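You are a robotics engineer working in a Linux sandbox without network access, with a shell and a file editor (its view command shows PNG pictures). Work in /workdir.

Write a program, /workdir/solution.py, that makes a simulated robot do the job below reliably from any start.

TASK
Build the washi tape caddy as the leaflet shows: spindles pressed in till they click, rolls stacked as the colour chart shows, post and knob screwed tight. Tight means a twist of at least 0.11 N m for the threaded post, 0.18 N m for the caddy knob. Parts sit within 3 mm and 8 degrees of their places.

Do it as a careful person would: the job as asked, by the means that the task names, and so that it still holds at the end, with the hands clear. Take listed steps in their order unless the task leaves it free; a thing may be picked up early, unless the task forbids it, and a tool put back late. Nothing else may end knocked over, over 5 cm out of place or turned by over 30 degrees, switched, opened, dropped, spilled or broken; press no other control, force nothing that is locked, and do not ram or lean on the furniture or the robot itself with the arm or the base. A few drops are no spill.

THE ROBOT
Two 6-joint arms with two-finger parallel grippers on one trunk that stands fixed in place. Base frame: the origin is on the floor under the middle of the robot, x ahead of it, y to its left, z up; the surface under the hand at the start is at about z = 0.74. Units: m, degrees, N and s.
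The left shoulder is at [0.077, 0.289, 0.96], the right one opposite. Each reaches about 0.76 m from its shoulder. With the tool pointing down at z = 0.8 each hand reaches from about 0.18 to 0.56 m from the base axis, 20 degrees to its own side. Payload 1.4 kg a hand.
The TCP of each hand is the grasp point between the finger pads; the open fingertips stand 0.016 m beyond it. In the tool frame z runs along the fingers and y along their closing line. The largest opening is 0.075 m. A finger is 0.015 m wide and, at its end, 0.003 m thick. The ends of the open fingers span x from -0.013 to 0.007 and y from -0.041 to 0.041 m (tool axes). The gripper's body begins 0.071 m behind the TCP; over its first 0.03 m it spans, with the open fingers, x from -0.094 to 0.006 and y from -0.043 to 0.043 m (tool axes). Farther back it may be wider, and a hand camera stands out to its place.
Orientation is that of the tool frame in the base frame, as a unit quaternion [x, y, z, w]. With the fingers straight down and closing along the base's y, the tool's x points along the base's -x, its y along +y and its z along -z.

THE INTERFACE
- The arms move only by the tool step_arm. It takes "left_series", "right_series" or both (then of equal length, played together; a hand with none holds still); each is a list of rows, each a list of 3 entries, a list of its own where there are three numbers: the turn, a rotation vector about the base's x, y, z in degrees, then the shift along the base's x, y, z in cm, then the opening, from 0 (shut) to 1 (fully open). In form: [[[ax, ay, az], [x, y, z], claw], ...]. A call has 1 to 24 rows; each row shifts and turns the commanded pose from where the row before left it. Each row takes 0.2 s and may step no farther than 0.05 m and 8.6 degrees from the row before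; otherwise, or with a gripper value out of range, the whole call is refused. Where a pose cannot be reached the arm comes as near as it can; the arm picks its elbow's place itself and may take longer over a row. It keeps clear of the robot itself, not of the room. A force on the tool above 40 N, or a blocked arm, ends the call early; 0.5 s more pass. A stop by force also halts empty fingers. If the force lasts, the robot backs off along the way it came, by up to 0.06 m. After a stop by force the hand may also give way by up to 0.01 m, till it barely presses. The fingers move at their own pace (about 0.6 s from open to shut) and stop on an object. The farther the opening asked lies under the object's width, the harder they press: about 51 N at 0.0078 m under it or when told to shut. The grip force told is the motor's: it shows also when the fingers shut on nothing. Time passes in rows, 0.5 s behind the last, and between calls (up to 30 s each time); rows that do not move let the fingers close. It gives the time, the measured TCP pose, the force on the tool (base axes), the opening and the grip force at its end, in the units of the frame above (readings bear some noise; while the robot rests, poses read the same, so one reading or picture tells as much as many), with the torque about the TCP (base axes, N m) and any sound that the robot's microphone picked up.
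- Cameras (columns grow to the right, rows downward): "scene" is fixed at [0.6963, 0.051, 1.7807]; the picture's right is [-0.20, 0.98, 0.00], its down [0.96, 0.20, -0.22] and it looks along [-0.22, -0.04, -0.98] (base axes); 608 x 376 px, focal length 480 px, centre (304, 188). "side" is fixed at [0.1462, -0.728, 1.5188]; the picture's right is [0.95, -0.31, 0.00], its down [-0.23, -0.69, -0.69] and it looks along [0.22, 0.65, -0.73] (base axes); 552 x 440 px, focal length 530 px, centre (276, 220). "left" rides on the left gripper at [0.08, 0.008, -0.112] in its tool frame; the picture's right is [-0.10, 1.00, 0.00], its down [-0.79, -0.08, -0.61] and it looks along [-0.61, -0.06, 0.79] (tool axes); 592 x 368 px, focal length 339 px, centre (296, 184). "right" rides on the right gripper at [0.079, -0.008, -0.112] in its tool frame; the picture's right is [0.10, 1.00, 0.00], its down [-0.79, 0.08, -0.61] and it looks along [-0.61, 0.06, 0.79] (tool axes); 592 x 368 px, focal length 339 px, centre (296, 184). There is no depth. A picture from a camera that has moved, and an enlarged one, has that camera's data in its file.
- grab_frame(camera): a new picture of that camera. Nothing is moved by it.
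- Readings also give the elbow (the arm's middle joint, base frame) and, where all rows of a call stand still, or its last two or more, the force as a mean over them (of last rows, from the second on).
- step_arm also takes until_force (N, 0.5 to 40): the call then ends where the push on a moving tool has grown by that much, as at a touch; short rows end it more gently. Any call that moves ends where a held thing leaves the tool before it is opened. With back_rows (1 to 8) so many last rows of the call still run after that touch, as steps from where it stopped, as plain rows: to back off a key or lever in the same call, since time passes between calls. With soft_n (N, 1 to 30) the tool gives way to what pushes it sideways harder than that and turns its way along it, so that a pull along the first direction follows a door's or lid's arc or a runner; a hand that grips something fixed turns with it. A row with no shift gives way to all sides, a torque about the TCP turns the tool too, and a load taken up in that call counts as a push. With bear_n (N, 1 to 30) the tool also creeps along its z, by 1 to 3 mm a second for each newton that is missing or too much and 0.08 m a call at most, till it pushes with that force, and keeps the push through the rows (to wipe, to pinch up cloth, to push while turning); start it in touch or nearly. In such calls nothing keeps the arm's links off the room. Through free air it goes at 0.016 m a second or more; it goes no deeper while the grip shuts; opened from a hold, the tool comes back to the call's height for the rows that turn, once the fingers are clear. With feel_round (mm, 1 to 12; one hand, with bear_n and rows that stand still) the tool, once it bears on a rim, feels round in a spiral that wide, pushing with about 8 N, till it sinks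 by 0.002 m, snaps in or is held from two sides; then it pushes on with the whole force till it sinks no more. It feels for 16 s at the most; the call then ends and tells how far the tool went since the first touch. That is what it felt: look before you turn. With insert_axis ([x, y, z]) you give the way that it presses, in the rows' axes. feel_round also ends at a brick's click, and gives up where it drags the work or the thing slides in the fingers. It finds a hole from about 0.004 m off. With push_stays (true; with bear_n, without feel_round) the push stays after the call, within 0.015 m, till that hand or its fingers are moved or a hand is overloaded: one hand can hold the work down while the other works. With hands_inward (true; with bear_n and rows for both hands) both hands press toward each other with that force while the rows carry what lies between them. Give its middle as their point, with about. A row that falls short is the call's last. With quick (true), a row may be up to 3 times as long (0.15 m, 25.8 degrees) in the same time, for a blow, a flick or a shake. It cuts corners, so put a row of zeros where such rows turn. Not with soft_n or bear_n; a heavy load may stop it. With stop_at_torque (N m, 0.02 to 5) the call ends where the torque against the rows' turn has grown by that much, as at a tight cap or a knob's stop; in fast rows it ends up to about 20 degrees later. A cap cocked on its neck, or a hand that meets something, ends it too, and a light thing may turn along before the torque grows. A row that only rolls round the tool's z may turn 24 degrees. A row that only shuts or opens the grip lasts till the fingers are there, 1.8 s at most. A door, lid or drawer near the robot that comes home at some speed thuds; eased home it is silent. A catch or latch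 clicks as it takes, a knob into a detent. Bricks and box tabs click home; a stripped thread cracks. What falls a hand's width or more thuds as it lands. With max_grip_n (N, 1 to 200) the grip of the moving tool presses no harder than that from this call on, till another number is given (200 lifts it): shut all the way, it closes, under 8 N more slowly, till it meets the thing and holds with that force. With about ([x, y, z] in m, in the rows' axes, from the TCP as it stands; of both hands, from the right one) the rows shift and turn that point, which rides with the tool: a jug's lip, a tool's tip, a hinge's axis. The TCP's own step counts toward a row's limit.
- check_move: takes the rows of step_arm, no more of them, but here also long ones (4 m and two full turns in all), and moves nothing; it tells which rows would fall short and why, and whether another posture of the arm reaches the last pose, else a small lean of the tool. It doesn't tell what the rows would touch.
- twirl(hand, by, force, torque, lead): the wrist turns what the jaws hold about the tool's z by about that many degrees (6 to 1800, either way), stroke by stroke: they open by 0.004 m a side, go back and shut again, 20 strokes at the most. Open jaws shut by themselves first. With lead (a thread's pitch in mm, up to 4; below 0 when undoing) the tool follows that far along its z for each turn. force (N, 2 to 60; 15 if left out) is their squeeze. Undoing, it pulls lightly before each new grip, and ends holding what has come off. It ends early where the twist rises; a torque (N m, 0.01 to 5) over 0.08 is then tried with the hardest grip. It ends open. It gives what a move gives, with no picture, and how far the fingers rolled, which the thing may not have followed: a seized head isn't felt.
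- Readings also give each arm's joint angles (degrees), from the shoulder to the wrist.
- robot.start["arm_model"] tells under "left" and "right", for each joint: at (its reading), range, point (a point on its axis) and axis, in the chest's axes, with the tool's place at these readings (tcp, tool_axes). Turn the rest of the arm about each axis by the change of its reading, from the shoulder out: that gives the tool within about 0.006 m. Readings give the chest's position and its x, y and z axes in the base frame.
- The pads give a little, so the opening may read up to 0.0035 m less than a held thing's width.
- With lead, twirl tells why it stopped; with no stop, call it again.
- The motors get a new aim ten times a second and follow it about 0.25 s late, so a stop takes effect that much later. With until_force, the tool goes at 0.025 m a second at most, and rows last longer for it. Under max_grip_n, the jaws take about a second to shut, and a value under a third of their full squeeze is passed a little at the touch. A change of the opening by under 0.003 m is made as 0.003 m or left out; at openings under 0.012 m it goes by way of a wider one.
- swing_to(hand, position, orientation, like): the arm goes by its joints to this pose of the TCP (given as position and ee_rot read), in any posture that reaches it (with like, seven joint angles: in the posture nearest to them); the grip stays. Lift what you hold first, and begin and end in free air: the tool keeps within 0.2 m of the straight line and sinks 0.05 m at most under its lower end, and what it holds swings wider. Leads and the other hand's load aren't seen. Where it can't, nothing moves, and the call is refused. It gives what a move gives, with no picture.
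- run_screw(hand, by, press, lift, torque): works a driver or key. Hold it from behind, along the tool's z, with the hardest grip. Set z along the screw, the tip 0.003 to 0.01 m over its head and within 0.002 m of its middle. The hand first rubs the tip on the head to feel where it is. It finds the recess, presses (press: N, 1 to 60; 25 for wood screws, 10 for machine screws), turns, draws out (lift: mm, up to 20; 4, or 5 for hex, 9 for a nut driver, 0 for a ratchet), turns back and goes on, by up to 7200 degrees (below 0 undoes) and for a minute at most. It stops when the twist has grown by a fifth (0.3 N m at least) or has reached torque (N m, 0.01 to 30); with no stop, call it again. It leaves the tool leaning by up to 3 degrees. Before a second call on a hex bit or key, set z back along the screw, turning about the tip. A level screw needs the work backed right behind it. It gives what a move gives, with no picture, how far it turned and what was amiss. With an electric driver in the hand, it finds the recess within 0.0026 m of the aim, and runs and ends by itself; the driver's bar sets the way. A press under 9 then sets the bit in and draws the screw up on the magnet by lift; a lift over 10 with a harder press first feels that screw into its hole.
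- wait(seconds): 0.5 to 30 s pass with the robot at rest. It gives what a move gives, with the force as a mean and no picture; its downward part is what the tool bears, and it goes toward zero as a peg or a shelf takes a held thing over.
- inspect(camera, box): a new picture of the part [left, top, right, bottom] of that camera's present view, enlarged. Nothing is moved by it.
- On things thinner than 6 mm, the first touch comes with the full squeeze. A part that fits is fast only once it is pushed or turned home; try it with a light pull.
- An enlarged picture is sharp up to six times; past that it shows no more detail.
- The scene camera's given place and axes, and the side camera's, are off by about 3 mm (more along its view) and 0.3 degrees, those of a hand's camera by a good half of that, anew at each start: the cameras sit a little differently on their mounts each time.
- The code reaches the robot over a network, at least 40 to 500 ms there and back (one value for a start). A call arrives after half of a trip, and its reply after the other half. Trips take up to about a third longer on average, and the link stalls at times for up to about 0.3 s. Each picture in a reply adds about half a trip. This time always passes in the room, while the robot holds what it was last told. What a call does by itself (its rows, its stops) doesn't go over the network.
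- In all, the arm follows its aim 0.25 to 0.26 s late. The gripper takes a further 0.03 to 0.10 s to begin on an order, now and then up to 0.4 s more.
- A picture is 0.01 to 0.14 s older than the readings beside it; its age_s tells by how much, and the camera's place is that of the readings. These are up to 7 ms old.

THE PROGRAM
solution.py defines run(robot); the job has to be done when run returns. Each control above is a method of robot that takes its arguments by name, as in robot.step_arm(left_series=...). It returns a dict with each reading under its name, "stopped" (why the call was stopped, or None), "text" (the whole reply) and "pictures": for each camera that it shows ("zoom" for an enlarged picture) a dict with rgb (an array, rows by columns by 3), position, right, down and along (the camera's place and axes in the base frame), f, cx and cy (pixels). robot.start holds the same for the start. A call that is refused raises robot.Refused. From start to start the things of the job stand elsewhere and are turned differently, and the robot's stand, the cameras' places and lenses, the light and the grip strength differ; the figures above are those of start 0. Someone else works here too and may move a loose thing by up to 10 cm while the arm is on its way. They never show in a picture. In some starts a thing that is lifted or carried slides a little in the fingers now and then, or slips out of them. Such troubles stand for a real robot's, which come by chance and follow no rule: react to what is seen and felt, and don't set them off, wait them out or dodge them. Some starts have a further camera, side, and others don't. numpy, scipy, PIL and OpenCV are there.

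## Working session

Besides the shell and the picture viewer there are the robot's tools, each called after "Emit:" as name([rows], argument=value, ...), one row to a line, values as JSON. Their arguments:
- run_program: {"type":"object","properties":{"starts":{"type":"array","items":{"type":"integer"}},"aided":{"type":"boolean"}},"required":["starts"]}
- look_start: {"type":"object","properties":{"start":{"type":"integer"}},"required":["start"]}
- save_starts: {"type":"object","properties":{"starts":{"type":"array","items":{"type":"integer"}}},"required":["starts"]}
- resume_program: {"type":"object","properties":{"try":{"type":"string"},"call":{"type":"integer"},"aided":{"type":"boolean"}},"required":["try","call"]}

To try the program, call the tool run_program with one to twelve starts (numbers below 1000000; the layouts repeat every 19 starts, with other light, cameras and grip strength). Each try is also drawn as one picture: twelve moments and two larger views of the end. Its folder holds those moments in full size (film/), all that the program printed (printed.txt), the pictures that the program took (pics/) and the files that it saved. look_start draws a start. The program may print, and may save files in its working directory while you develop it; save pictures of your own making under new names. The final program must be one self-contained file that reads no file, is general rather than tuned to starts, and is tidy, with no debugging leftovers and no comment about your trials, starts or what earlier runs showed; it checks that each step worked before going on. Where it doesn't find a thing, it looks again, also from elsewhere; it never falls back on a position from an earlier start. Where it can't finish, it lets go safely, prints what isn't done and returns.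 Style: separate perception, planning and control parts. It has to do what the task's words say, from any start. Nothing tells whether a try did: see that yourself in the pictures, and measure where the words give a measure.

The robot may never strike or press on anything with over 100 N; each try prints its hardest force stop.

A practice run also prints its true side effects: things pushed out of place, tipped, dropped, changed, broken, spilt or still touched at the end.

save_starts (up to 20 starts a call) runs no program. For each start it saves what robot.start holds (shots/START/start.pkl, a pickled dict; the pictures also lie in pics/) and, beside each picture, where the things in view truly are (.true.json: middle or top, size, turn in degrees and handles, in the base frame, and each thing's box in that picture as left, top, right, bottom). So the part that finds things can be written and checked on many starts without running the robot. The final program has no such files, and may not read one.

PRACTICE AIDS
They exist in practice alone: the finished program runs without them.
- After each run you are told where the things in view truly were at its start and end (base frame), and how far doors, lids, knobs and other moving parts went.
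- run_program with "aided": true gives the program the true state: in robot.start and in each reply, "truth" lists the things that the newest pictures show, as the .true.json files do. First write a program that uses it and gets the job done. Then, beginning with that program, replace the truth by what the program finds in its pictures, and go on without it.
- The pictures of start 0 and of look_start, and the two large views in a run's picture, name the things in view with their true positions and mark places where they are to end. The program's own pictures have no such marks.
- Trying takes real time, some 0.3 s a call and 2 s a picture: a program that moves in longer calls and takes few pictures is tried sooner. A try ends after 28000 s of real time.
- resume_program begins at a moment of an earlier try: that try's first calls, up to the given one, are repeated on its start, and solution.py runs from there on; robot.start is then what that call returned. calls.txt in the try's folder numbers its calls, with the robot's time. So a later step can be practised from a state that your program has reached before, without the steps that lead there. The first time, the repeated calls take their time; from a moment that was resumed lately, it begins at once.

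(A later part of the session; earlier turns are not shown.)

Emit:
run_program(starts=[0,3,4,5,7], aided=true)

```text
start 0: the program ran to its end; ended at 308 s after 125 calls; force stops 0; side effects: none; picture: runs/013_start0/film.png
truly, at the start (base frame, m): black washi roll middle [0.438, 0.281, 0.756], turned 133.0 degrees; brown washi roll middle [0.303, -0.131, 0.747], turned -73.0 degrees; grey washi roll middle [0.496, -0.311, 0.756], turned -29.0 degrees; white washi roll middle [0.477, -0.446, 0.752], turned 140.0 degrees; red washi roll middle [0.293, 0.229, 0.747], turned -82.0 degrees; orange washi roll middle [0.419, 0.069, 0.756], turned -58.0 degrees; yellow washi roll middle [0.564, 0.243, 0.756], turned -114.0 degrees; pink washi roll middle [0.549, -0.189, 0.756], turned 125.0 degrees; purple washi roll middle [0.395, -0.348, 0.756], turned -98.0 degrees; blue washi roll middle [0.391, -0.416, 0.756], turned 116.0 degrees; teal washi roll middle [0.304, -0.038, 0.747], turned -8.0 degrees; green washi roll middle [0.295, 0.15, 0.747], turned 109.0 degrees; three-armed plate middle [0.589, -0.32, 0.761], turned -90.0 degrees; threaded post middle [0.61, -0.205, 0.79], turned 90.0 degrees; spindle middle [0.506, 0.318, 0.751], turned 95.0 degrees; spindle middle [0.492, 0.038, 0.761], turned -104.0 degrees
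truly, at the end (base frame, m): black washi roll middle [0.438, 0.281, 0.756], turned 133.0 degrees; brown washi roll middle [0.303, -0.131, 0.747], turned -73.0 degrees; grey washi roll middle [0.496, -0.311, 0.756], turned -29.0 degrees; white washi roll middle [0.477, -0.446, 0.752], turned 140.0 degrees; red washi roll middle [0.293, 0.229, 0.747], turned -82.0 degrees; orange washi roll middle [0.419, 0.069, 0.756], turned -58.0 degrees; yellow washi roll middle [0.564, 0.243, 0.756], turned -114.0 degrees; pink washi roll middle [0.549, -0.189, 0.756], turned 125.0 degrees; purple washi roll middle [0.395, -0.348, 0.756], turned -98.0 degrees; blue washi roll middle [0.391, -0.416, 0.756], turned 116.0 degrees; teal washi roll middle [0.304, -0.038, 0.747], turned -8.0 degrees; green washi roll middle [0.295, 0.15, 0.747], turned 109.0 degrees; three-armed plate middle [0.589, -0.32, 0.761], turned -90.0 degrees; threaded post middle [0.555, -0.036, 0.808], turned 103.0 degrees; spindle middle [0.506, 0.318, 0.751], turned 95.0 degrees; spindle middle [0.497, 0.058, 0.761], turned 76.0 degrees
left 18 t 307.6 ['[91] MISHAP the right arm is too short', '[125] MISHAP the right arm is too short', '[125] MISHAP the right arm is too short', '[125] MISHAP the right arm is too short', '[125] MISHAP the right arm is too short']
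calls 125 cpu 42

start 3: the program ran to its end; ended at 462 s after 233 calls; force stops 0; side effects: spindle is still touched; picture: runs/013_start3/film.png
truly, at the start (base frame, m): black washi roll middle [0.411, 0.182, 0.756], turned 148.0 degrees; brown washi roll middle [0.44, 0.074, 0.756], turned 99.0 degrees; grey washi roll middle [0.306, -0.442, 0.747], turned -55.0 degrees; white washi roll middle [0.5, -0.441, 0.753], turned -166.0 degrees; red washi roll middle [0.339, 0.068, 0.753], turned 77.0 degrees; orange washi roll middle [0.338, 0.139, 0.753], turned 171.0 degrees; yellow washi roll middle [0.538, 0.225, 0.756], turned 179.0 degrees; pink washi roll middle [0.29, -0.271, 0.747], turned 89.0 degrees; purple washi roll middle [0.29, -0.169, 0.747], turned 57.0 degrees; blue washi roll middle [0.289, -0.051, 0.747], turned 59.0 degrees; teal washi roll middle [0.553, 0.088, 0.756], turned -85.0 degrees; green washi roll middle [0.291, 0.226, 0.747], turned 87.0 degrees; three-armed plate middle [0.589, -0.32, 0.761], turned -90.0 degrees; threaded post middle [0.61, -0.205, 0.79], turned 90.0 degrees; spindle middle [0.444, 0.273, 0.76], turned -6.0 degrees; spindle middle [0.501, 0.128, 0.76], turned -115.0 degrees
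truly, at the end (base frame, m): black washi roll middle [0.411, 0.182, 0.756], turned 148.0 degrees; brown washi roll middle [0.44, 0.074, 0.756], turned 99.0 degrees; grey washi roll middle [0.306, -0.442, 0.747], turned -55.0 degrees; white washi roll middle [0.5, -0.442, 0.753], turned -166.0 degrees; red washi roll middle [0.339, 0.068, 0.753], turned 77.0 degrees; orange washi roll middle [0.338, 0.139, 0.753], turned 171.0 degrees; yellow washi roll middle [0.538, 0.225, 0.756], turned 179.0 degrees; pink washi roll middle [0.29, -0.271, 0.747], turned 89.0 degrees; purple washi roll middle [0.29, -0.169, 0.747], turned 57.0 degrees; blue washi roll middle [0.289, -0.051, 0.747], turned 59.0 degrees; teal washi roll middle [0.553, 0.088, 0.756], turned -85.0 degrees; green washi roll middle [0.291, 0.226, 0.747], turned 87.0 degrees; three-armed plate middle [0.589, -0.32, 0.761], turned -90.0 degrees; threaded post middle [0.538, -0.08, 0.808], turned 107.0 degrees; spindle middle [0.583, -0.082, 0.799], turned 117.0 degrees; spindle middle [0.498, 0.12, 0.761], turned -115.0 degrees
left 16 t 461.8 ['[156] MISHAP the back spindle is not seen to be home', '[190] MISHAP the spindle is not seen in the hand', '[231] MISHAP the spindle is not seen in the hand', "[232] MISHAP the spindle can't be laid down", "[233] MISHAP the spindle can't be laid down"]
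calls 233 cpu 69

start 4: the program ran to its end; ended at 418 s after 193 calls; force stops 0; side effects: none; picture: runs/013_start4/film.png
truly, at the start (base frame, m): black washi roll middle [0.45, 0.403, 0.753], turned 90.0 degrees; brown washi roll middle [0.415, -0.105, 0.756], turned 137.0 degrees; grey washi roll middle [0.252, -0.282, 0.747], turned 82.0 degrees; white washi roll middle [0.473, -0.312, 0.756], turned -11.0 degrees; red washi roll middle [0.234, 0.323, 0.747], turned 111.0 degrees; orange washi roll middle [0.404, 0.261, 0.756], turned 108.0 degrees; yellow washi roll middle [0.312, 0.399, 0.754], turned -125.0 degrees; pink washi roll middle [0.339, -0.233, 0.756], turned 44.0 degrees; purple washi roll middle [0.338, -0.157, 0.756], turned -109.0 degrees; blue washi roll middle [0.255, -0.075, 0.747], turned 154.0 degrees; teal washi roll middle [0.238, 0.195, 0.747], turned -125.0 degrees; green washi roll middle [0.235, 0.115, 0.747], turned 168.0 degrees; three-armed plate middle [0.539, -0.22, 0.761], turned -90.0 degrees; threaded post middle [0.56, -0.105, 0.79], turned 90.0 degrees; spindle middle [0.515, 0.353, 0.76], turned 19.0 degrees; spindle middle [0.395, 0.177, 0.76], turned -84.0 degrees
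truly, at the end (base frame, m): black washi roll middle [0.45, 0.403, 0.753], turned 90.0 degrees; brown washi roll middle [0.415, -0.105, 0.756], turned 137.0 degrees; grey washi roll middle [0.252, -0.282, 0.747], turned 82.0 degrees; white washi roll middle [0.473, -0.312, 0.756], turned -12.0 degrees; red washi roll middle [0.234, 0.323, 0.747], turned 111.0 degrees; orange washi roll middle [0.404, 0.261, 0.756], turned 108.0 degrees; yellow washi roll middle [0.312, 0.4, 0.754], turned -124.0 degrees; pink washi roll middle [0.339, -0.233, 0.756], turned 43.0 degrees; purple washi roll middle [0.338, -0.157, 0.756], turned -109.0 degrees; blue washi roll middle [0.255, -0.075, 0.747], turned 154.0 degrees; teal washi roll middle [0.238, 0.195, 0.747], turned -125.0 degrees; green washi roll middle [0.235, 0.115, 0.747], turned 168.0 degrees; three-armed plate middle [0.539, -0.22, 0.761], turned -90.0 degrees; threaded post middle [0.514, 0.05, 0.808], turned 81.0 degrees; spindle middle [0.51, 0.361, 0.761], turned 124.0 degrees; spindle middle [0.387, 0.182, 0.761], turned 150.0 degrees
left 18 t 417.9 ['[90] MISHAP the fingers did not close on the post']
calls 193 cpu 45

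start 5: the program ran to its end; ended at 1083 s after 583 calls; force stops 0; side effects: caddy knob is still touched; picture: runs/013_start5/film.png
truly, at the start (base frame, m): black washi roll middle [0.35, 0.481, 0.747], turned -33.0 degrees; brown washi roll middle [0.431, 0.207, 0.756], turned 177.0 degrees; grey washi roll middle [0.281, -0.278, 0.756], turned 110.0 degrees; white washi roll middle [0.371, -0.233, 0.756], turned 132.0 degrees; red washi roll middle [0.21, 0.222, 0.747], turned -177.0 degrees; orange washi roll middle [0.186, 0.335, 0.747], turned 177.0 degrees; yellow washi roll middle [0.432, 0.391, 0.756], turned 93.0 degrees; pink washi roll middle [0.339, -0.047, 0.756], turned 131.0 degrees; purple washi roll middle [0.193, 0.141, 0.747], turned -158.0 degrees; blue washi roll middle [0.19, -0.158, 0.747], turned 61.0 degrees; teal washi roll middle [0.351, 0.217, 0.756], turned 82.0 degrees; green washi roll middle [0.287, 0.3, 0.756], turned -80.0 degrees; three-armed plate middle [0.489, -0.17, 0.761], turned -90.0 degrees; threaded post middle [0.51, -0.055, 0.79], turned 90.0 degrees; spindle middle [0.502, 0.394, 0.76], turned 10.0 degrees; spindle middle [0.51, 0.285, 0.793], turned 90.0 degrees
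truly, at the end (base frame, m): black washi roll middle [0.469, 0.087, 0.774], turned -165.0 degrees; brown washi roll middle [0.469, 0.088, 0.789], turned 176.0 degrees; grey washi roll middle [0.469, 0.086, 0.804], turned 48.0 degrees; white washi roll middle [0.468, 0.086, 0.819], turned -178.0 degrees; red washi roll middle [0.402, 0.126, 0.774], turned -138.0 degrees; orange washi roll middle [0.402, 0.126, 0.789], turned -84.0 degrees; yellow washi roll middle [0.403, 0.127, 0.804], turned 103.0 degrees; pink washi roll middle [0.403, 0.126, 0.819], turned 119.0 degrees; purple washi roll middle [0.4, 0.051, 0.774], turned 33.0 degrees; blue washi roll middle [0.4, 0.049, 0.789], turned -107.0 degrees; teal washi roll middle [0.4, 0.05, 0.804], turned -50.0 degrees; green washi roll middle [0.4, 0.05, 0.819], turned -158.0 degrees; three-armed plate middle [0.434, 0.087, 0.837], turned -91.0 degrees; threaded post middle [0.423, 0.088, 0.808], turned 109.0 degrees; spindle middle [0.4, 0.05, 0.799], turned -114.0 degrees; spindle middle [0.468, 0.087, 0.799], turned 78.0 degrees
left 1 t 1081.4 ['[266] MISHAP the white roll is not where it was', '[314] MISHAP the red roll is not seen to be home', '[387] MISHAP the purple roll is not seen in the hand', '[437] MISHAP the blue roll is not seen in the hand', '[583] MISHAP the knob does not go on']
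calls 583 cpu 195

start 7: the program ran to its end; ended at 223 s after 97 calls; force stops 0; side effects: none; picture: runs/013_start7/film.png
truly, at the start (base frame, m): black washi roll middle [0.551, 0.43, 0.756], turned -37.0 degrees; brown washi roll middle [0.338, -0.266, 0.753], turned -9.0 degrees; grey washi roll middle [0.292, -0.203, 0.747], turned 107.0 degrees; white washi roll middle [0.468, -0.269, 0.756], turned 101.0 degrees; red washi roll middle [0.532, 0.324, 0.756], turned 170.0 degrees; orange washi roll middle [0.298, 0.034, 0.747], turned -67.0 degrees; yellow washi roll middle [0.391, 0.408, 0.756], turned 174.0 degrees; pink washi roll middle [0.46, -0.048, 0.756], turned 119.0 degrees; purple washi roll middle [0.46, -0.172, 0.756], turned -89.0 degrees; blue washi roll middle [0.38, -0.169, 0.756], turned -8.0 degrees; teal washi roll middle [0.297, 0.146, 0.747], turned -132.0 degrees; green washi roll middle [0.301, 0.374, 0.747], turned 19.0 degrees; three-armed plate middle [0.589, -0.17, 0.761], turned -90.0 degrees; threaded post middle [0.61, -0.055, 0.79], turned 90.0 degrees; spindle middle [0.617, 0.42, 0.76], turned -136.0 degrees; spindle middle [0.309, 0.279, 0.751], turned -33.0 degrees
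truly, at the end (base frame, m): black washi roll middle [0.551, 0.43, 0.756], turned -37.0 degrees; brown washi roll middle [0.338, -0.266, 0.753], turned -10.0 degrees; grey washi roll middle [0.292, -0.203, 0.747], turned 107.0 degrees; white washi roll middle [0.468, -0.269, 0.756], turned 101.0 degrees; red washi roll middle [0.532, 0.324, 0.756], turned 170.0 degrees; orange washi roll middle [0.298, 0.034, 0.747], turned -67.0 degrees; yellow washi roll middle [0.391, 0.408, 0.756], turned 174.0 degrees; pink washi roll middle [0.46, -0.048, 0.756], turned 119.0 degrees; purple washi roll middle [0.46, -0.172, 0.756], turned -89.0 degrees; blue washi roll middle [0.38, -0.169, 0.756], turned -8.0 degrees; teal washi roll middle [0.297, 0.146, 0.747], turned -132.0 degrees; green washi roll middle [0.301, 0.374, 0.747], turned 19.0 degrees; three-armed plate middle [0.589, -0.17, 0.761], turned -90.0 degrees; threaded post middle [0.555, 0.064, 0.81], turned -58.0 degrees; spindle middle [0.616, 0.422, 0.76], turned 131.0 degrees; spindle middle [0.309, 0.279, 0.751], turned -33.0 degrees
left 18 t 222.5 ['[97] MISHAP the left arm is too short', '[97] MISHAP the left arm is too short', '[97] MISHAP the left arm is too short', '[97] MISHAP the left arm is too short', '[97] MISHAP the left arm is too short']
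calls 97 cpu 37
```

```bash
cd /workdir && cat runs/013_start0/notes.txt | cut -c1-220 && cat runs/013_start7/notes.txt | cut -c1-220
```

```text
[11] parts 22 {'back': ['black', 'brown', 'grey', 'white'], 'left': ['red', 'orange', 'yellow', 'pink'], 'right': ['purple', 'blue', 'teal', 'green']}
[27] calibration 7 [-0.82  0.79 -1.26  6.66  1.39 -0.81] 22
[43] calibration 7 [-0.26  0.78  0.31 -1.79 -0.39  5.72] 22
[43] CKPT 0 cpu 29.96
[43] STEP post 99.2
[48] pick post right 0.43 sup=0.85/160 d=[ 0.12  0.11 -0.    3.4  -2.16 -0.21] sd=[0.11 0.33 0.5  0.37 0.08 0.23]
[50] shut 0.0186 42.8 [-0.11 -0.13  0.05  1.07  0.92 -0.25]
[52]   anchor left sup=0.87/234 d=[ 0.09 -0.06 -0.18  0.74 -1.58  1.62] sd=[0.06 0.06 0.14 0.11 0.37 0.18]
[52] place 0.07061 lean 35
[54]   follow sup=0.81/227 d=[ 0.01  0.    0.01  0.03 -0.03 -0.02] sd=[0.02 0.02 0.22 0.07 0.15 0.05]
[55]   anchor right sup=0.93/129 d=[-0.09 -0.32 -0.19  2.06  0.62  0.7 ] sd=[0.1  0.12 0.16 0.14 0.13 0.13]
[55]   held sup=0.67/247 d=[-0.44  0.81  0.   -1.49 -0.84  0.89] sd=[0.24 0.26 0.5  0.2  0.2  0.17]
[55] align [  0.41  -1.36   0.12   5.46   3.19 -15.71]
[57]   follow sup=0.77/228 d=[-0.01 -0.   -0.03  0.6  -2.51  0.03] sd=[0.02 0.02 0.19 0.07 0.15 0.05]
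[58]   anchor right sup=0.94/132 d=[-0.02 -0.06  0.18 -1.03  3.13 -0.05] sd=[0.1  0.11 0.17 0.13 0.12 0.11]
[58]   held sup=0.54/246 d=[-0.17  0.21 -0.   -0.01  0.   -0.1 ] sd=[0.25 0.28 0.5  0.2  0.2  0.17]
[60]   follow sup=0.58/218 d=[-0.   -0.01 -0.3  -0.15 -1.17  0.01] sd=[0.02 0.02 0.19 0.08 0.16 0.05]
[61]   anchor right sup=0.94/126 d=[ 0.24 -0.5   0.38  0.45  0.94  1.04] sd=[0.1  0.11 0.19 0.12 0.14 0.09]
[61]   held sup=0.58/245 d=[-0.25  0.17 -0.   -0.03  0.13 -0.09] sd=[0.25 0.3  0.5  0.21 0.2  0.16]
[61] peck 0 before [ 0.32 -0.17 -0.07 -0.66  0.07 -1.15] after [-0.46  0.57 -0.03 -0.09 -0.24 -5.77] aside [0. 0.] [1.7, 1.0, 1.3]
[61] stroke 144
[63]   follow sup=0.73/214 d=[-0.01 -0.    0.24 -0.12  0.83  0.04] sd=[0.02 0.02 0.17 0.07 0.14 0.05]
[63]   seated sup=0.70/198 d=[ 0.04 -0.06 -0.   -0.02 -0.07 -0.19] sd=[0.22 0.12 0.25 0.08 0.24 0.11] [ 0.02 -0.04  4.56]
[65] turned -138.9 [-0.38  0.61  0.63 -1.17 -1.   -1.84] 0.0189 0.0186 [-5.4, -5.5, 6.8] [-0.13, 0.12, 0.03]
[67]   follow sup=0.87/217 d=[-0.   -0.    0.23  1.31  2.87  0.  ] sd=[0.02 0.02 0.18 0.06 0.14 0.05]
[67]   seated sup=0.66/198 d=[ 0.06 -0.03  0.   -0.1  -0.07 -0.92] sd=[0.22 0.13 0.25 0.08 0.24 0.12] [-0.07 -0.03  3.83]
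[69] turned -139.1 [-0.94  0.28  0.38 -0.47 -4.09 -1.88] 0.0186 0.0186 [-2.9, -5.6, 7.8] [-0.03, 0.17, 0.0]
[71]   follow sup=0.87/214 d=[-0.    0.    1.57  0.69  2.89 -0.  ] sd=[0.02 0.02 0.17 0.06 0.14 0.05]
[71]   seated sup=0.65/198 d=[ 0.13 -0.17 -0.   -0.06 -0.04 -1.28] sd=[0.21 0.13 0.25 0.08 0.24 0.12] [0.06 0.05 3.47]
[73] turned -139.7 [-0.79  0.79 -0.26 -0.75 -3.59 -4.02] 0.0186 0.0186 [3.6, -1.0, 10.9] [0.08, 0.19, 0.0]
[75]   follow sup=0.89/211 d=[ 0.    0.   -1.04  0.53  1.7  -0.01] sd=[0.02 0.02 0.17 0.06 0.13 0.05]
[75]   seated sup=0.59/199 d=[ 0.04 -0.11  0.   -0.04 -0.06 -1.67] sd=[0.21 0.13 0.25 0.09 0.24 0.12] [ 0.04 -0.03  3.08]
[77] turned -139.4 [-1.08  0.13 -0.15  1.14 -4.87 -0.67] 0.0189 0.0186 [8.1, 1.5, 8.2] [-0.01, 0.29, -0.01]
[79]   follow sup=0.83/211 d=[-0.01 -0.    0.37  0.95  0.04  0.04] sd=[0.02 0.02 0.17 0.07 0.14 0.05]
[79]   seated sup=0.69/199 d=[ 0.06 -0.12 -0.   -0.08 -0.08 -1.95] sd=[0.22 0.13 0.25 0.08 0.24 0.12] [ 0.01 -0.04  2.8 ]
[81] turned -139.5 [-0.76  1.05 -0.05 -1.2  -3.71 -4.28] 0.0186 0.0186 [-6.8, -9.1, 3.7] [-0.1, -0.15, 0.04]
[83]   follow sup=0.84/211 d=[-0.01 -0.    0.04  0.37  3.93  0.03] sd=[0.02 0.02 0.17 0.07 0.14 0.05]
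[83]   seated sup=0.72/199 d=[ 0.16 -0.12 -0.   -0.09 -0.04 -2.26] sd=[0.21 0.13 0.25 0.08 0.23 0.11] [-0.    0.08  2.49]
[85] turned -139.6 [ 0.11  1.77  0.11 -4.66 -1.14 -4.76] 0.0186 0.0189 [6.9, 6.0, 3.4] [-0.35, 0.12, 0.06]
[87]   follow sup=0.84/212 d=[-0.01 -0.   -1.7   1.35  5.7   0.03] sd=[0.02 0.02 0.17 0.07 0.13 0.05]
[87]   seated sup=0.67/199 d=[ 0.08  0.   -0.   -0.04 -0.06 -2.75] sd=[0.21 0.13 0.25 0.08 0.23 0.12] [-0.05 -0.    2.  ]
[89] turned -139.1 [ -0.8    3.53   0.2   -9.79  -5.13 -15.29] 0.0189 0.0189 [5.1, 1.6, 0.5] [-0.22, 0.01, 0.04]
[91]   follow sup=0.85/211 d=[-0.01 -0.   -3.34 -1.06  8.31  0.02] sd=[0.02 0.02 0.16 0.06 0.13 0.05]
[91]   seated sup=0.67/199 d=[ 0.14 -0.09 -0.   -0.04 -0.02 -3.04] sd=[0.21 0.13 0.25 0.08 0.23 0.12] [0.02 0.08 1.71]
[91] MISHAP the right arm is too short
[91] STEP post 216.2
[97]   follow sup=0.92/236 d=[-0.    0.   -0.15 -0.75  1.16 -0.01] sd=[0.02 0.02 0.11 0.06 0.05 0.05]
[102]   anchor left sup=0.77/227 d=[ 0.06 -0.01 -0.23  0.4  -2.75  1.92] sd=[0.08 0.08 0.21 0.13 0.44 0.22]
[103]   anchor right sup=0.82/237 d=[ 0.16 -0.01 -0.2   0.7   4.42  2.25] sd=[0.08 0.08 0.22 0.28 0.49 0.24]
[103]   seated sup=0.70/398 d=[ 0.    0.03  0.    0.    0.05 -3.06] sd=[0.21 0.15 0.25 0.12 0.18 0.13] [-0.02  0.05  1.69]
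[105] pick post right 0.5691 sup=0.80/139 d=[ 0.06 -0.33 -0.    4.27  2.94  0.53] sd=[0.19 0.3  0.5  0.4  0.22 0.11]
[107] shut 0.0189 44.4 [-0.24  0.06 -0.39  0.11 -0.17 -0.32]
[107] stroke 144
[109]   follow sup=0.84/208 d=[-0.01 -0.01  0.06  0.53 -0.05  0.03] sd=[0.02 0.02 0.17 0.07 0.14 0.05]
[109]   seated sup=0.62/200 d=[ 0.02 -0.12  0.   -0.18 -0.1  -3.18] sd=[0.22 0.13 0.25 0.09 0.24 0.12] [-0.09 -0.08  1.57]
[111] turned -139.6 [ 0.05  0.96  0.08 -1.63 -2.54 -4.93] 0.0191 0.0189 [-2.7, -4.0, 11.0] [0.02, 0.01, 0.06]
[113]   follow sup=0.84/209 d=[-0.01 -0.01  0.1   3.54  0.63  0.03] sd=[0.02 0.02 0.17 0.07 0.14 0.05]
[113]   seated sup=0.72/200 d=[ 0.02 -0.12  0.   -0.06 -0.1  -3.52] sd=[0.21 0.12 0.25 0.08 0.23 0.12] [ 0.02 -0.08  1.23]
[115] turned -140.6 [-0.12  1.93 -0.6  -4.84 -3.28 -7.63] 0.0191 0.0189 [-2.9, -4.1, 9.2] [0.02, -0.16, 0.05]
[117]   follow sup=0.86/208 d=[-0.   -0.   -0.17  2.27  0.84  0.02] sd=[0.02 0.02 0.17 0.07 0.13 0.05]
[117]   seated sup=0.67/200 d=[-0.01 -0.04  0.    0.01 -0.09 -3.97] sd=[0.22 0.13 0.25 0.09 0.23 0.12] [ 0.04 -0.1   0.78]
[119] turned -139.7 [ 0.76  1.63 -0.11 -1.66  1.32 -6.12] 0.0189 0.0189 [-4.9, -6.0, 9.9] [0.18, 0.05, 0.03]
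[121]   follow sup=0.86/209 d=[-0.   -0.   -3.73  2.55  5.16  0.02] sd=[0.02 0.02 0.17 0.06 0.13 0.05]
[121]   seated sup=0.72/200 d=[ 0.01  0.06 -0.    0.01 -0.06 -4.32] sd=[0.21 0.13 0.25 0.08 0.23 0.12] [-0.03 -0.05  0.43]
   [123] stopped in row 10 (right hand): the torque grew by the amount asked; the commanded pose is now the measured one ['stopped in row 10 (right hand): the torque grew by the amount asked; the commanded pose is now th
[123] turned -63.36 [ 0.33 -0.64  0.64 -0.47  1.75 -1.12] 0.0189 0.0189 [-6.5, -2.9, 0.6] [0.12, -0.09, -0.01]
[125]   follow sup=0.85/210 d=[-0.   -0.    0.63  3.47  4.38  0.01] sd=[0.02 0.02 0.17 0.07 0.13 0.05]
[125]   seated sup=0.68/183 d=[ 0.1  -0.17 -0.    0.01 -0.06 -4.49] sd=[0.2  0.13 0.25 0.09 0.23 0.11] [0.13 0.01 0.26]
[125] MISHAP the right arm is too short
[125] STEP post 307.6
[125] MISHAP the right arm is too short
[125] STEP post 307.6
[125] MISHAP the right arm is too short
[125] STEP post 307.6
[125] MISHAP the right arm is too short
[125] STEP post 307.6
[11] parts 22 {'back': ['black', 'brown', 'grey', 'white'], 'left': ['red', 'orange', 'yellow', 'pink'], 'right': ['purple', 'blue', 'teal', 'green']}
[27] calibration 7 [-0.02  0.63 -0.3  -0.7   1.57 -1.64] 22
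[43] calibration 7 [ 0.01  0.65  0.04 -0.06  1.32  1.7 ] 22
[43] CKPT 0 cpu 29.36
[43] STEP post 100.7
[48] pick post left 0.5961 sup=0.81/137 d=[ 0.07 -0.15  0.    6.03 -2.04  1.86] sd=[0.2  0.28 0.5  0.37 0.24 0.11]
[51] shut 0.0188 42.9 [ 0.02 -0.28 -0.12  0.68 -1.01  0.57]
[53]   anchor right sup=0.86/239 d=[-0.07 -0.01 -0.11  0.75  1.56  1.77] sd=[0.06 0.06 0.15 0.09 0.38 0.18]
[53] place 6.766e-05 lean 50
[55]   follow sup=0.81/235 d=[-0.01  0.    0.41  0.07  0.26 -0.03] sd=[0.02 0.02 0.21 0.07 0.14 0.05]
[56]   anchor left sup=0.75/81 d=[ 0.23  0.34 -0.74  5.04 -0.14  1.11] sd=[0.1  0.22 0.28 0.77 0.22 0.2 ]
[56]   held sup=0.54/248 d=[ 0.21 -1.77 -0.01 -2.49 -0.23  1.2 ] sd=[0.22 0.5  0.5  0.32 0.18 0.16]
[56] align [ -0.18   1.97  -0.15   6.95   1.05 -16.1 ]
[58]   follow sup=0.84/233 d=[-0.01  0.   -0.43  0.02 -0.08 -0.03] sd=[0.02 0.02 0.2  0.06 0.14 0.05]
[59]   anchor left sup=0.78/108 d=[-0.12 -0.15  0.67 -0.99  0.09 -0.13] sd=[0.09 0.1  0.22 0.21 0.13 0.1 ]
[59]   held sup=0.59/247 d=[ 0.42  1.02 -0.01 -0.6   0.04 -0.04] sd=[0.2  0.4  0.5  0.26 0.17 0.16]
[61]   follow sup=0.86/227 d=[-0.01  0.    0.05  0.06 -0.15 -0.03] sd=[0.02 0.02 0.19 0.06 0.14 0.05]
[62]   anchor left sup=0.79/107 d=[ 0.1   0.13 -0.33 -0.71 -1.1  -0.25] sd=[0.09 0.09 0.23 0.2  0.14 0.09]
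[62]   held sup=0.57/234 d=[ 0.09  0.58 -0.    0.34 -0.09 -0.08] sd=[0.2  0.42 0.5  0.26 0.17 0.17]
[62] peck 0 before [-0.73 -1.36  0.2   1.29 -1.6   0.53] after [-0.33  0.15  0.32  1.36  0.11 -1.42] aside [0. 0.] [-3.5, 1.1, 4.7]
[64]   follow sup=0.84/223 d=[-0.01  0.   -0.21 -0.15 -0.09 -0.04] sd=[0.02 0.02 0.19 0.06 0.14 0.05]
[65]   anchor left sup=0.81/104 d=[ 0.09 -0.01  0.35  0.09 -0.81  0.5 ] sd=[0.09 0.09 0.24 0.2  0.15 0.08]
[65]   held sup=0.54/241 d=[ 0.29  1.45 -0.03  0.93 -0.21 -0.31] sd=[0.2  0.29 0.5  0.19 0.17 0.16]
[65] peck 1 before [ 0.33 -0.15 -0.32 -1.36 -0.11  4.92] after [-0.21  1.37 -0.   -0.08  0.25 -4.55] aside [-0.  0.] [-0.3, 0.5, 0.2]
[65] stroke 152
[67]   follow sup=0.80/195 d=[-0.01  0.    0.6  -0.18 -0.09 -0.02] sd=[0.02 0.02 0.17 0.07 0.13 0.05]
[67]   seated sup=0.70/105 d=[ 0.   -0.26 -0.   -0.14  0.07 -0.87] sd=[0.24 0.15 0.25 0.07 0.24 0.13] [0.05 0.07 3.88]
[69] turned -148.5 [ 0.46  0.66 -0.13 -3.89  1.15 -2.27] 0.019 0.0188 [-10.3, -0.4, 6.8] [0.0, -0.41, 0.04]
[72]   follow sup=0.81/195 d=[-0.01  0.   -3.04 -1.64 -3.01 -0.02] sd=[0.02 0.02 0.18 0.07 0.13 0.05]
[72]   seated sup=0.70/115 d=[ 0.01 -0.14  0.   -0.18  0.08 -1.3 ] sd=[0.24 0.14 0.25 0.07 0.24 0.13] [-0.08  0.09  3.45]
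[74] turned -148.8 [ 0.84 -0.03 -0.15 -2.06  1.44 -1.58] 0.0188 0.0188 [-11.1, 0.0, 6.9] [-0.15, -0.44, 0.0]
[77]   follow sup=0.79/194 d=[-0.01  0.    1.44  1.8  -1.82 -0.02] sd=[0.02 0.02 0.17 0.07 0.13 0.05]
[77]   seated sup=0.69/106 d=[-0.02 -0.15 -0.   -0.13  0.08 -1.58] sd=[0.24 0.15 0.25 0.07 0.24 0.14] [-0.02  0.06  3.17]
[79] turned -148.5 [ 0.82 -0.18 -0.08 -0.76  1.56 -1.32] 0.0188 0.0188 [-2.2, -0.5, 6.1] [-0.08, -0.26, 0.06]
[82]   follow sup=0.79/193 d=[-0.01  0.   -0.05  2.93 -2.79 -0.02] sd=[0.02 0.02 0.17 0.07 0.13 0.05]
[82]   seated sup=0.69/108 d=[ 0.07  0.02  0.   -0.16  0.07 -2.18] sd=[0.24 0.14 0.25 0.07 0.24 0.14] [-0.17  0.12  2.57]
[84] turned -149 [ 0.73 -0.06 -0.41 -0.85  2.16 -1.21] 0.0188 0.0188 [-8.5, 0.7, 8.6] [-0.01, -0.47, 0.07]
[87]   follow sup=0.81/194 d=[-0.01  0.    1.5   3.06 -2.33 -0.02] sd=[0.02 0.02 0.17 0.07 0.13 0.05]
[87]   seated sup=0.68/108 d=[ 0.04 -0.02  0.   -0.18  0.09 -2.36] sd=[0.24 0.14 0.25 0.07 0.24 0.14] [-0.17  0.12  2.39]
[89] turned -148.3 [ 0.82 -0.19 -0.07  0.21  1.67 -1.31] 0.0188 0.0188 [-11.2, 1.9, 6.7] [-0.22, -0.33, -0.03]
[92]   follow sup=0.82/195 d=[-0.01  0.    0.6   3.47 -2.97 -0.02] sd=[0.02 0.02 0.17 0.07 0.13 0.05]
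[92]   seated sup=0.67/107 d=[-0.   -0.35 -0.    0.02  0.04 -2.75] sd=[0.24 0.15 0.25 0.08 0.24 0.14] [0.27 0.04 2.  ]
[94] turned -148.5 [ 0.63 -0.08  0.16 -0.67  1.22 -0.46] 0.0188 0.0188 [-9.2, 0.5, 7.8] [-0.04, -0.15, 0.05]
[97]   follow sup=0.81/192 d=[-0.01  0.    1.09  4.06 -3.13 -0.02] sd=[0.02 0.02 0.17 0.07 0.13 0.05]
[97]   seated sup=0.70/107 d=[ 0.02 -0.35 -0.    0.02  0.06 -3.16] sd=[0.24 0.15 0.25 0.08 0.24 0.14] [0.27 0.07 1.59]
[97] MISHAP the left arm is too short
[97] STEP post 222.5
[97] MISHAP the left arm is too short
[97] STEP post 222.5
[97] MISHAP the left arm is too short
[97] STEP post 222.5
[97] MISHAP the left arm is too short
[97] STEP post 222.5
[97] MISHAP the left arm is too short
[97] STEP post 222.5
```

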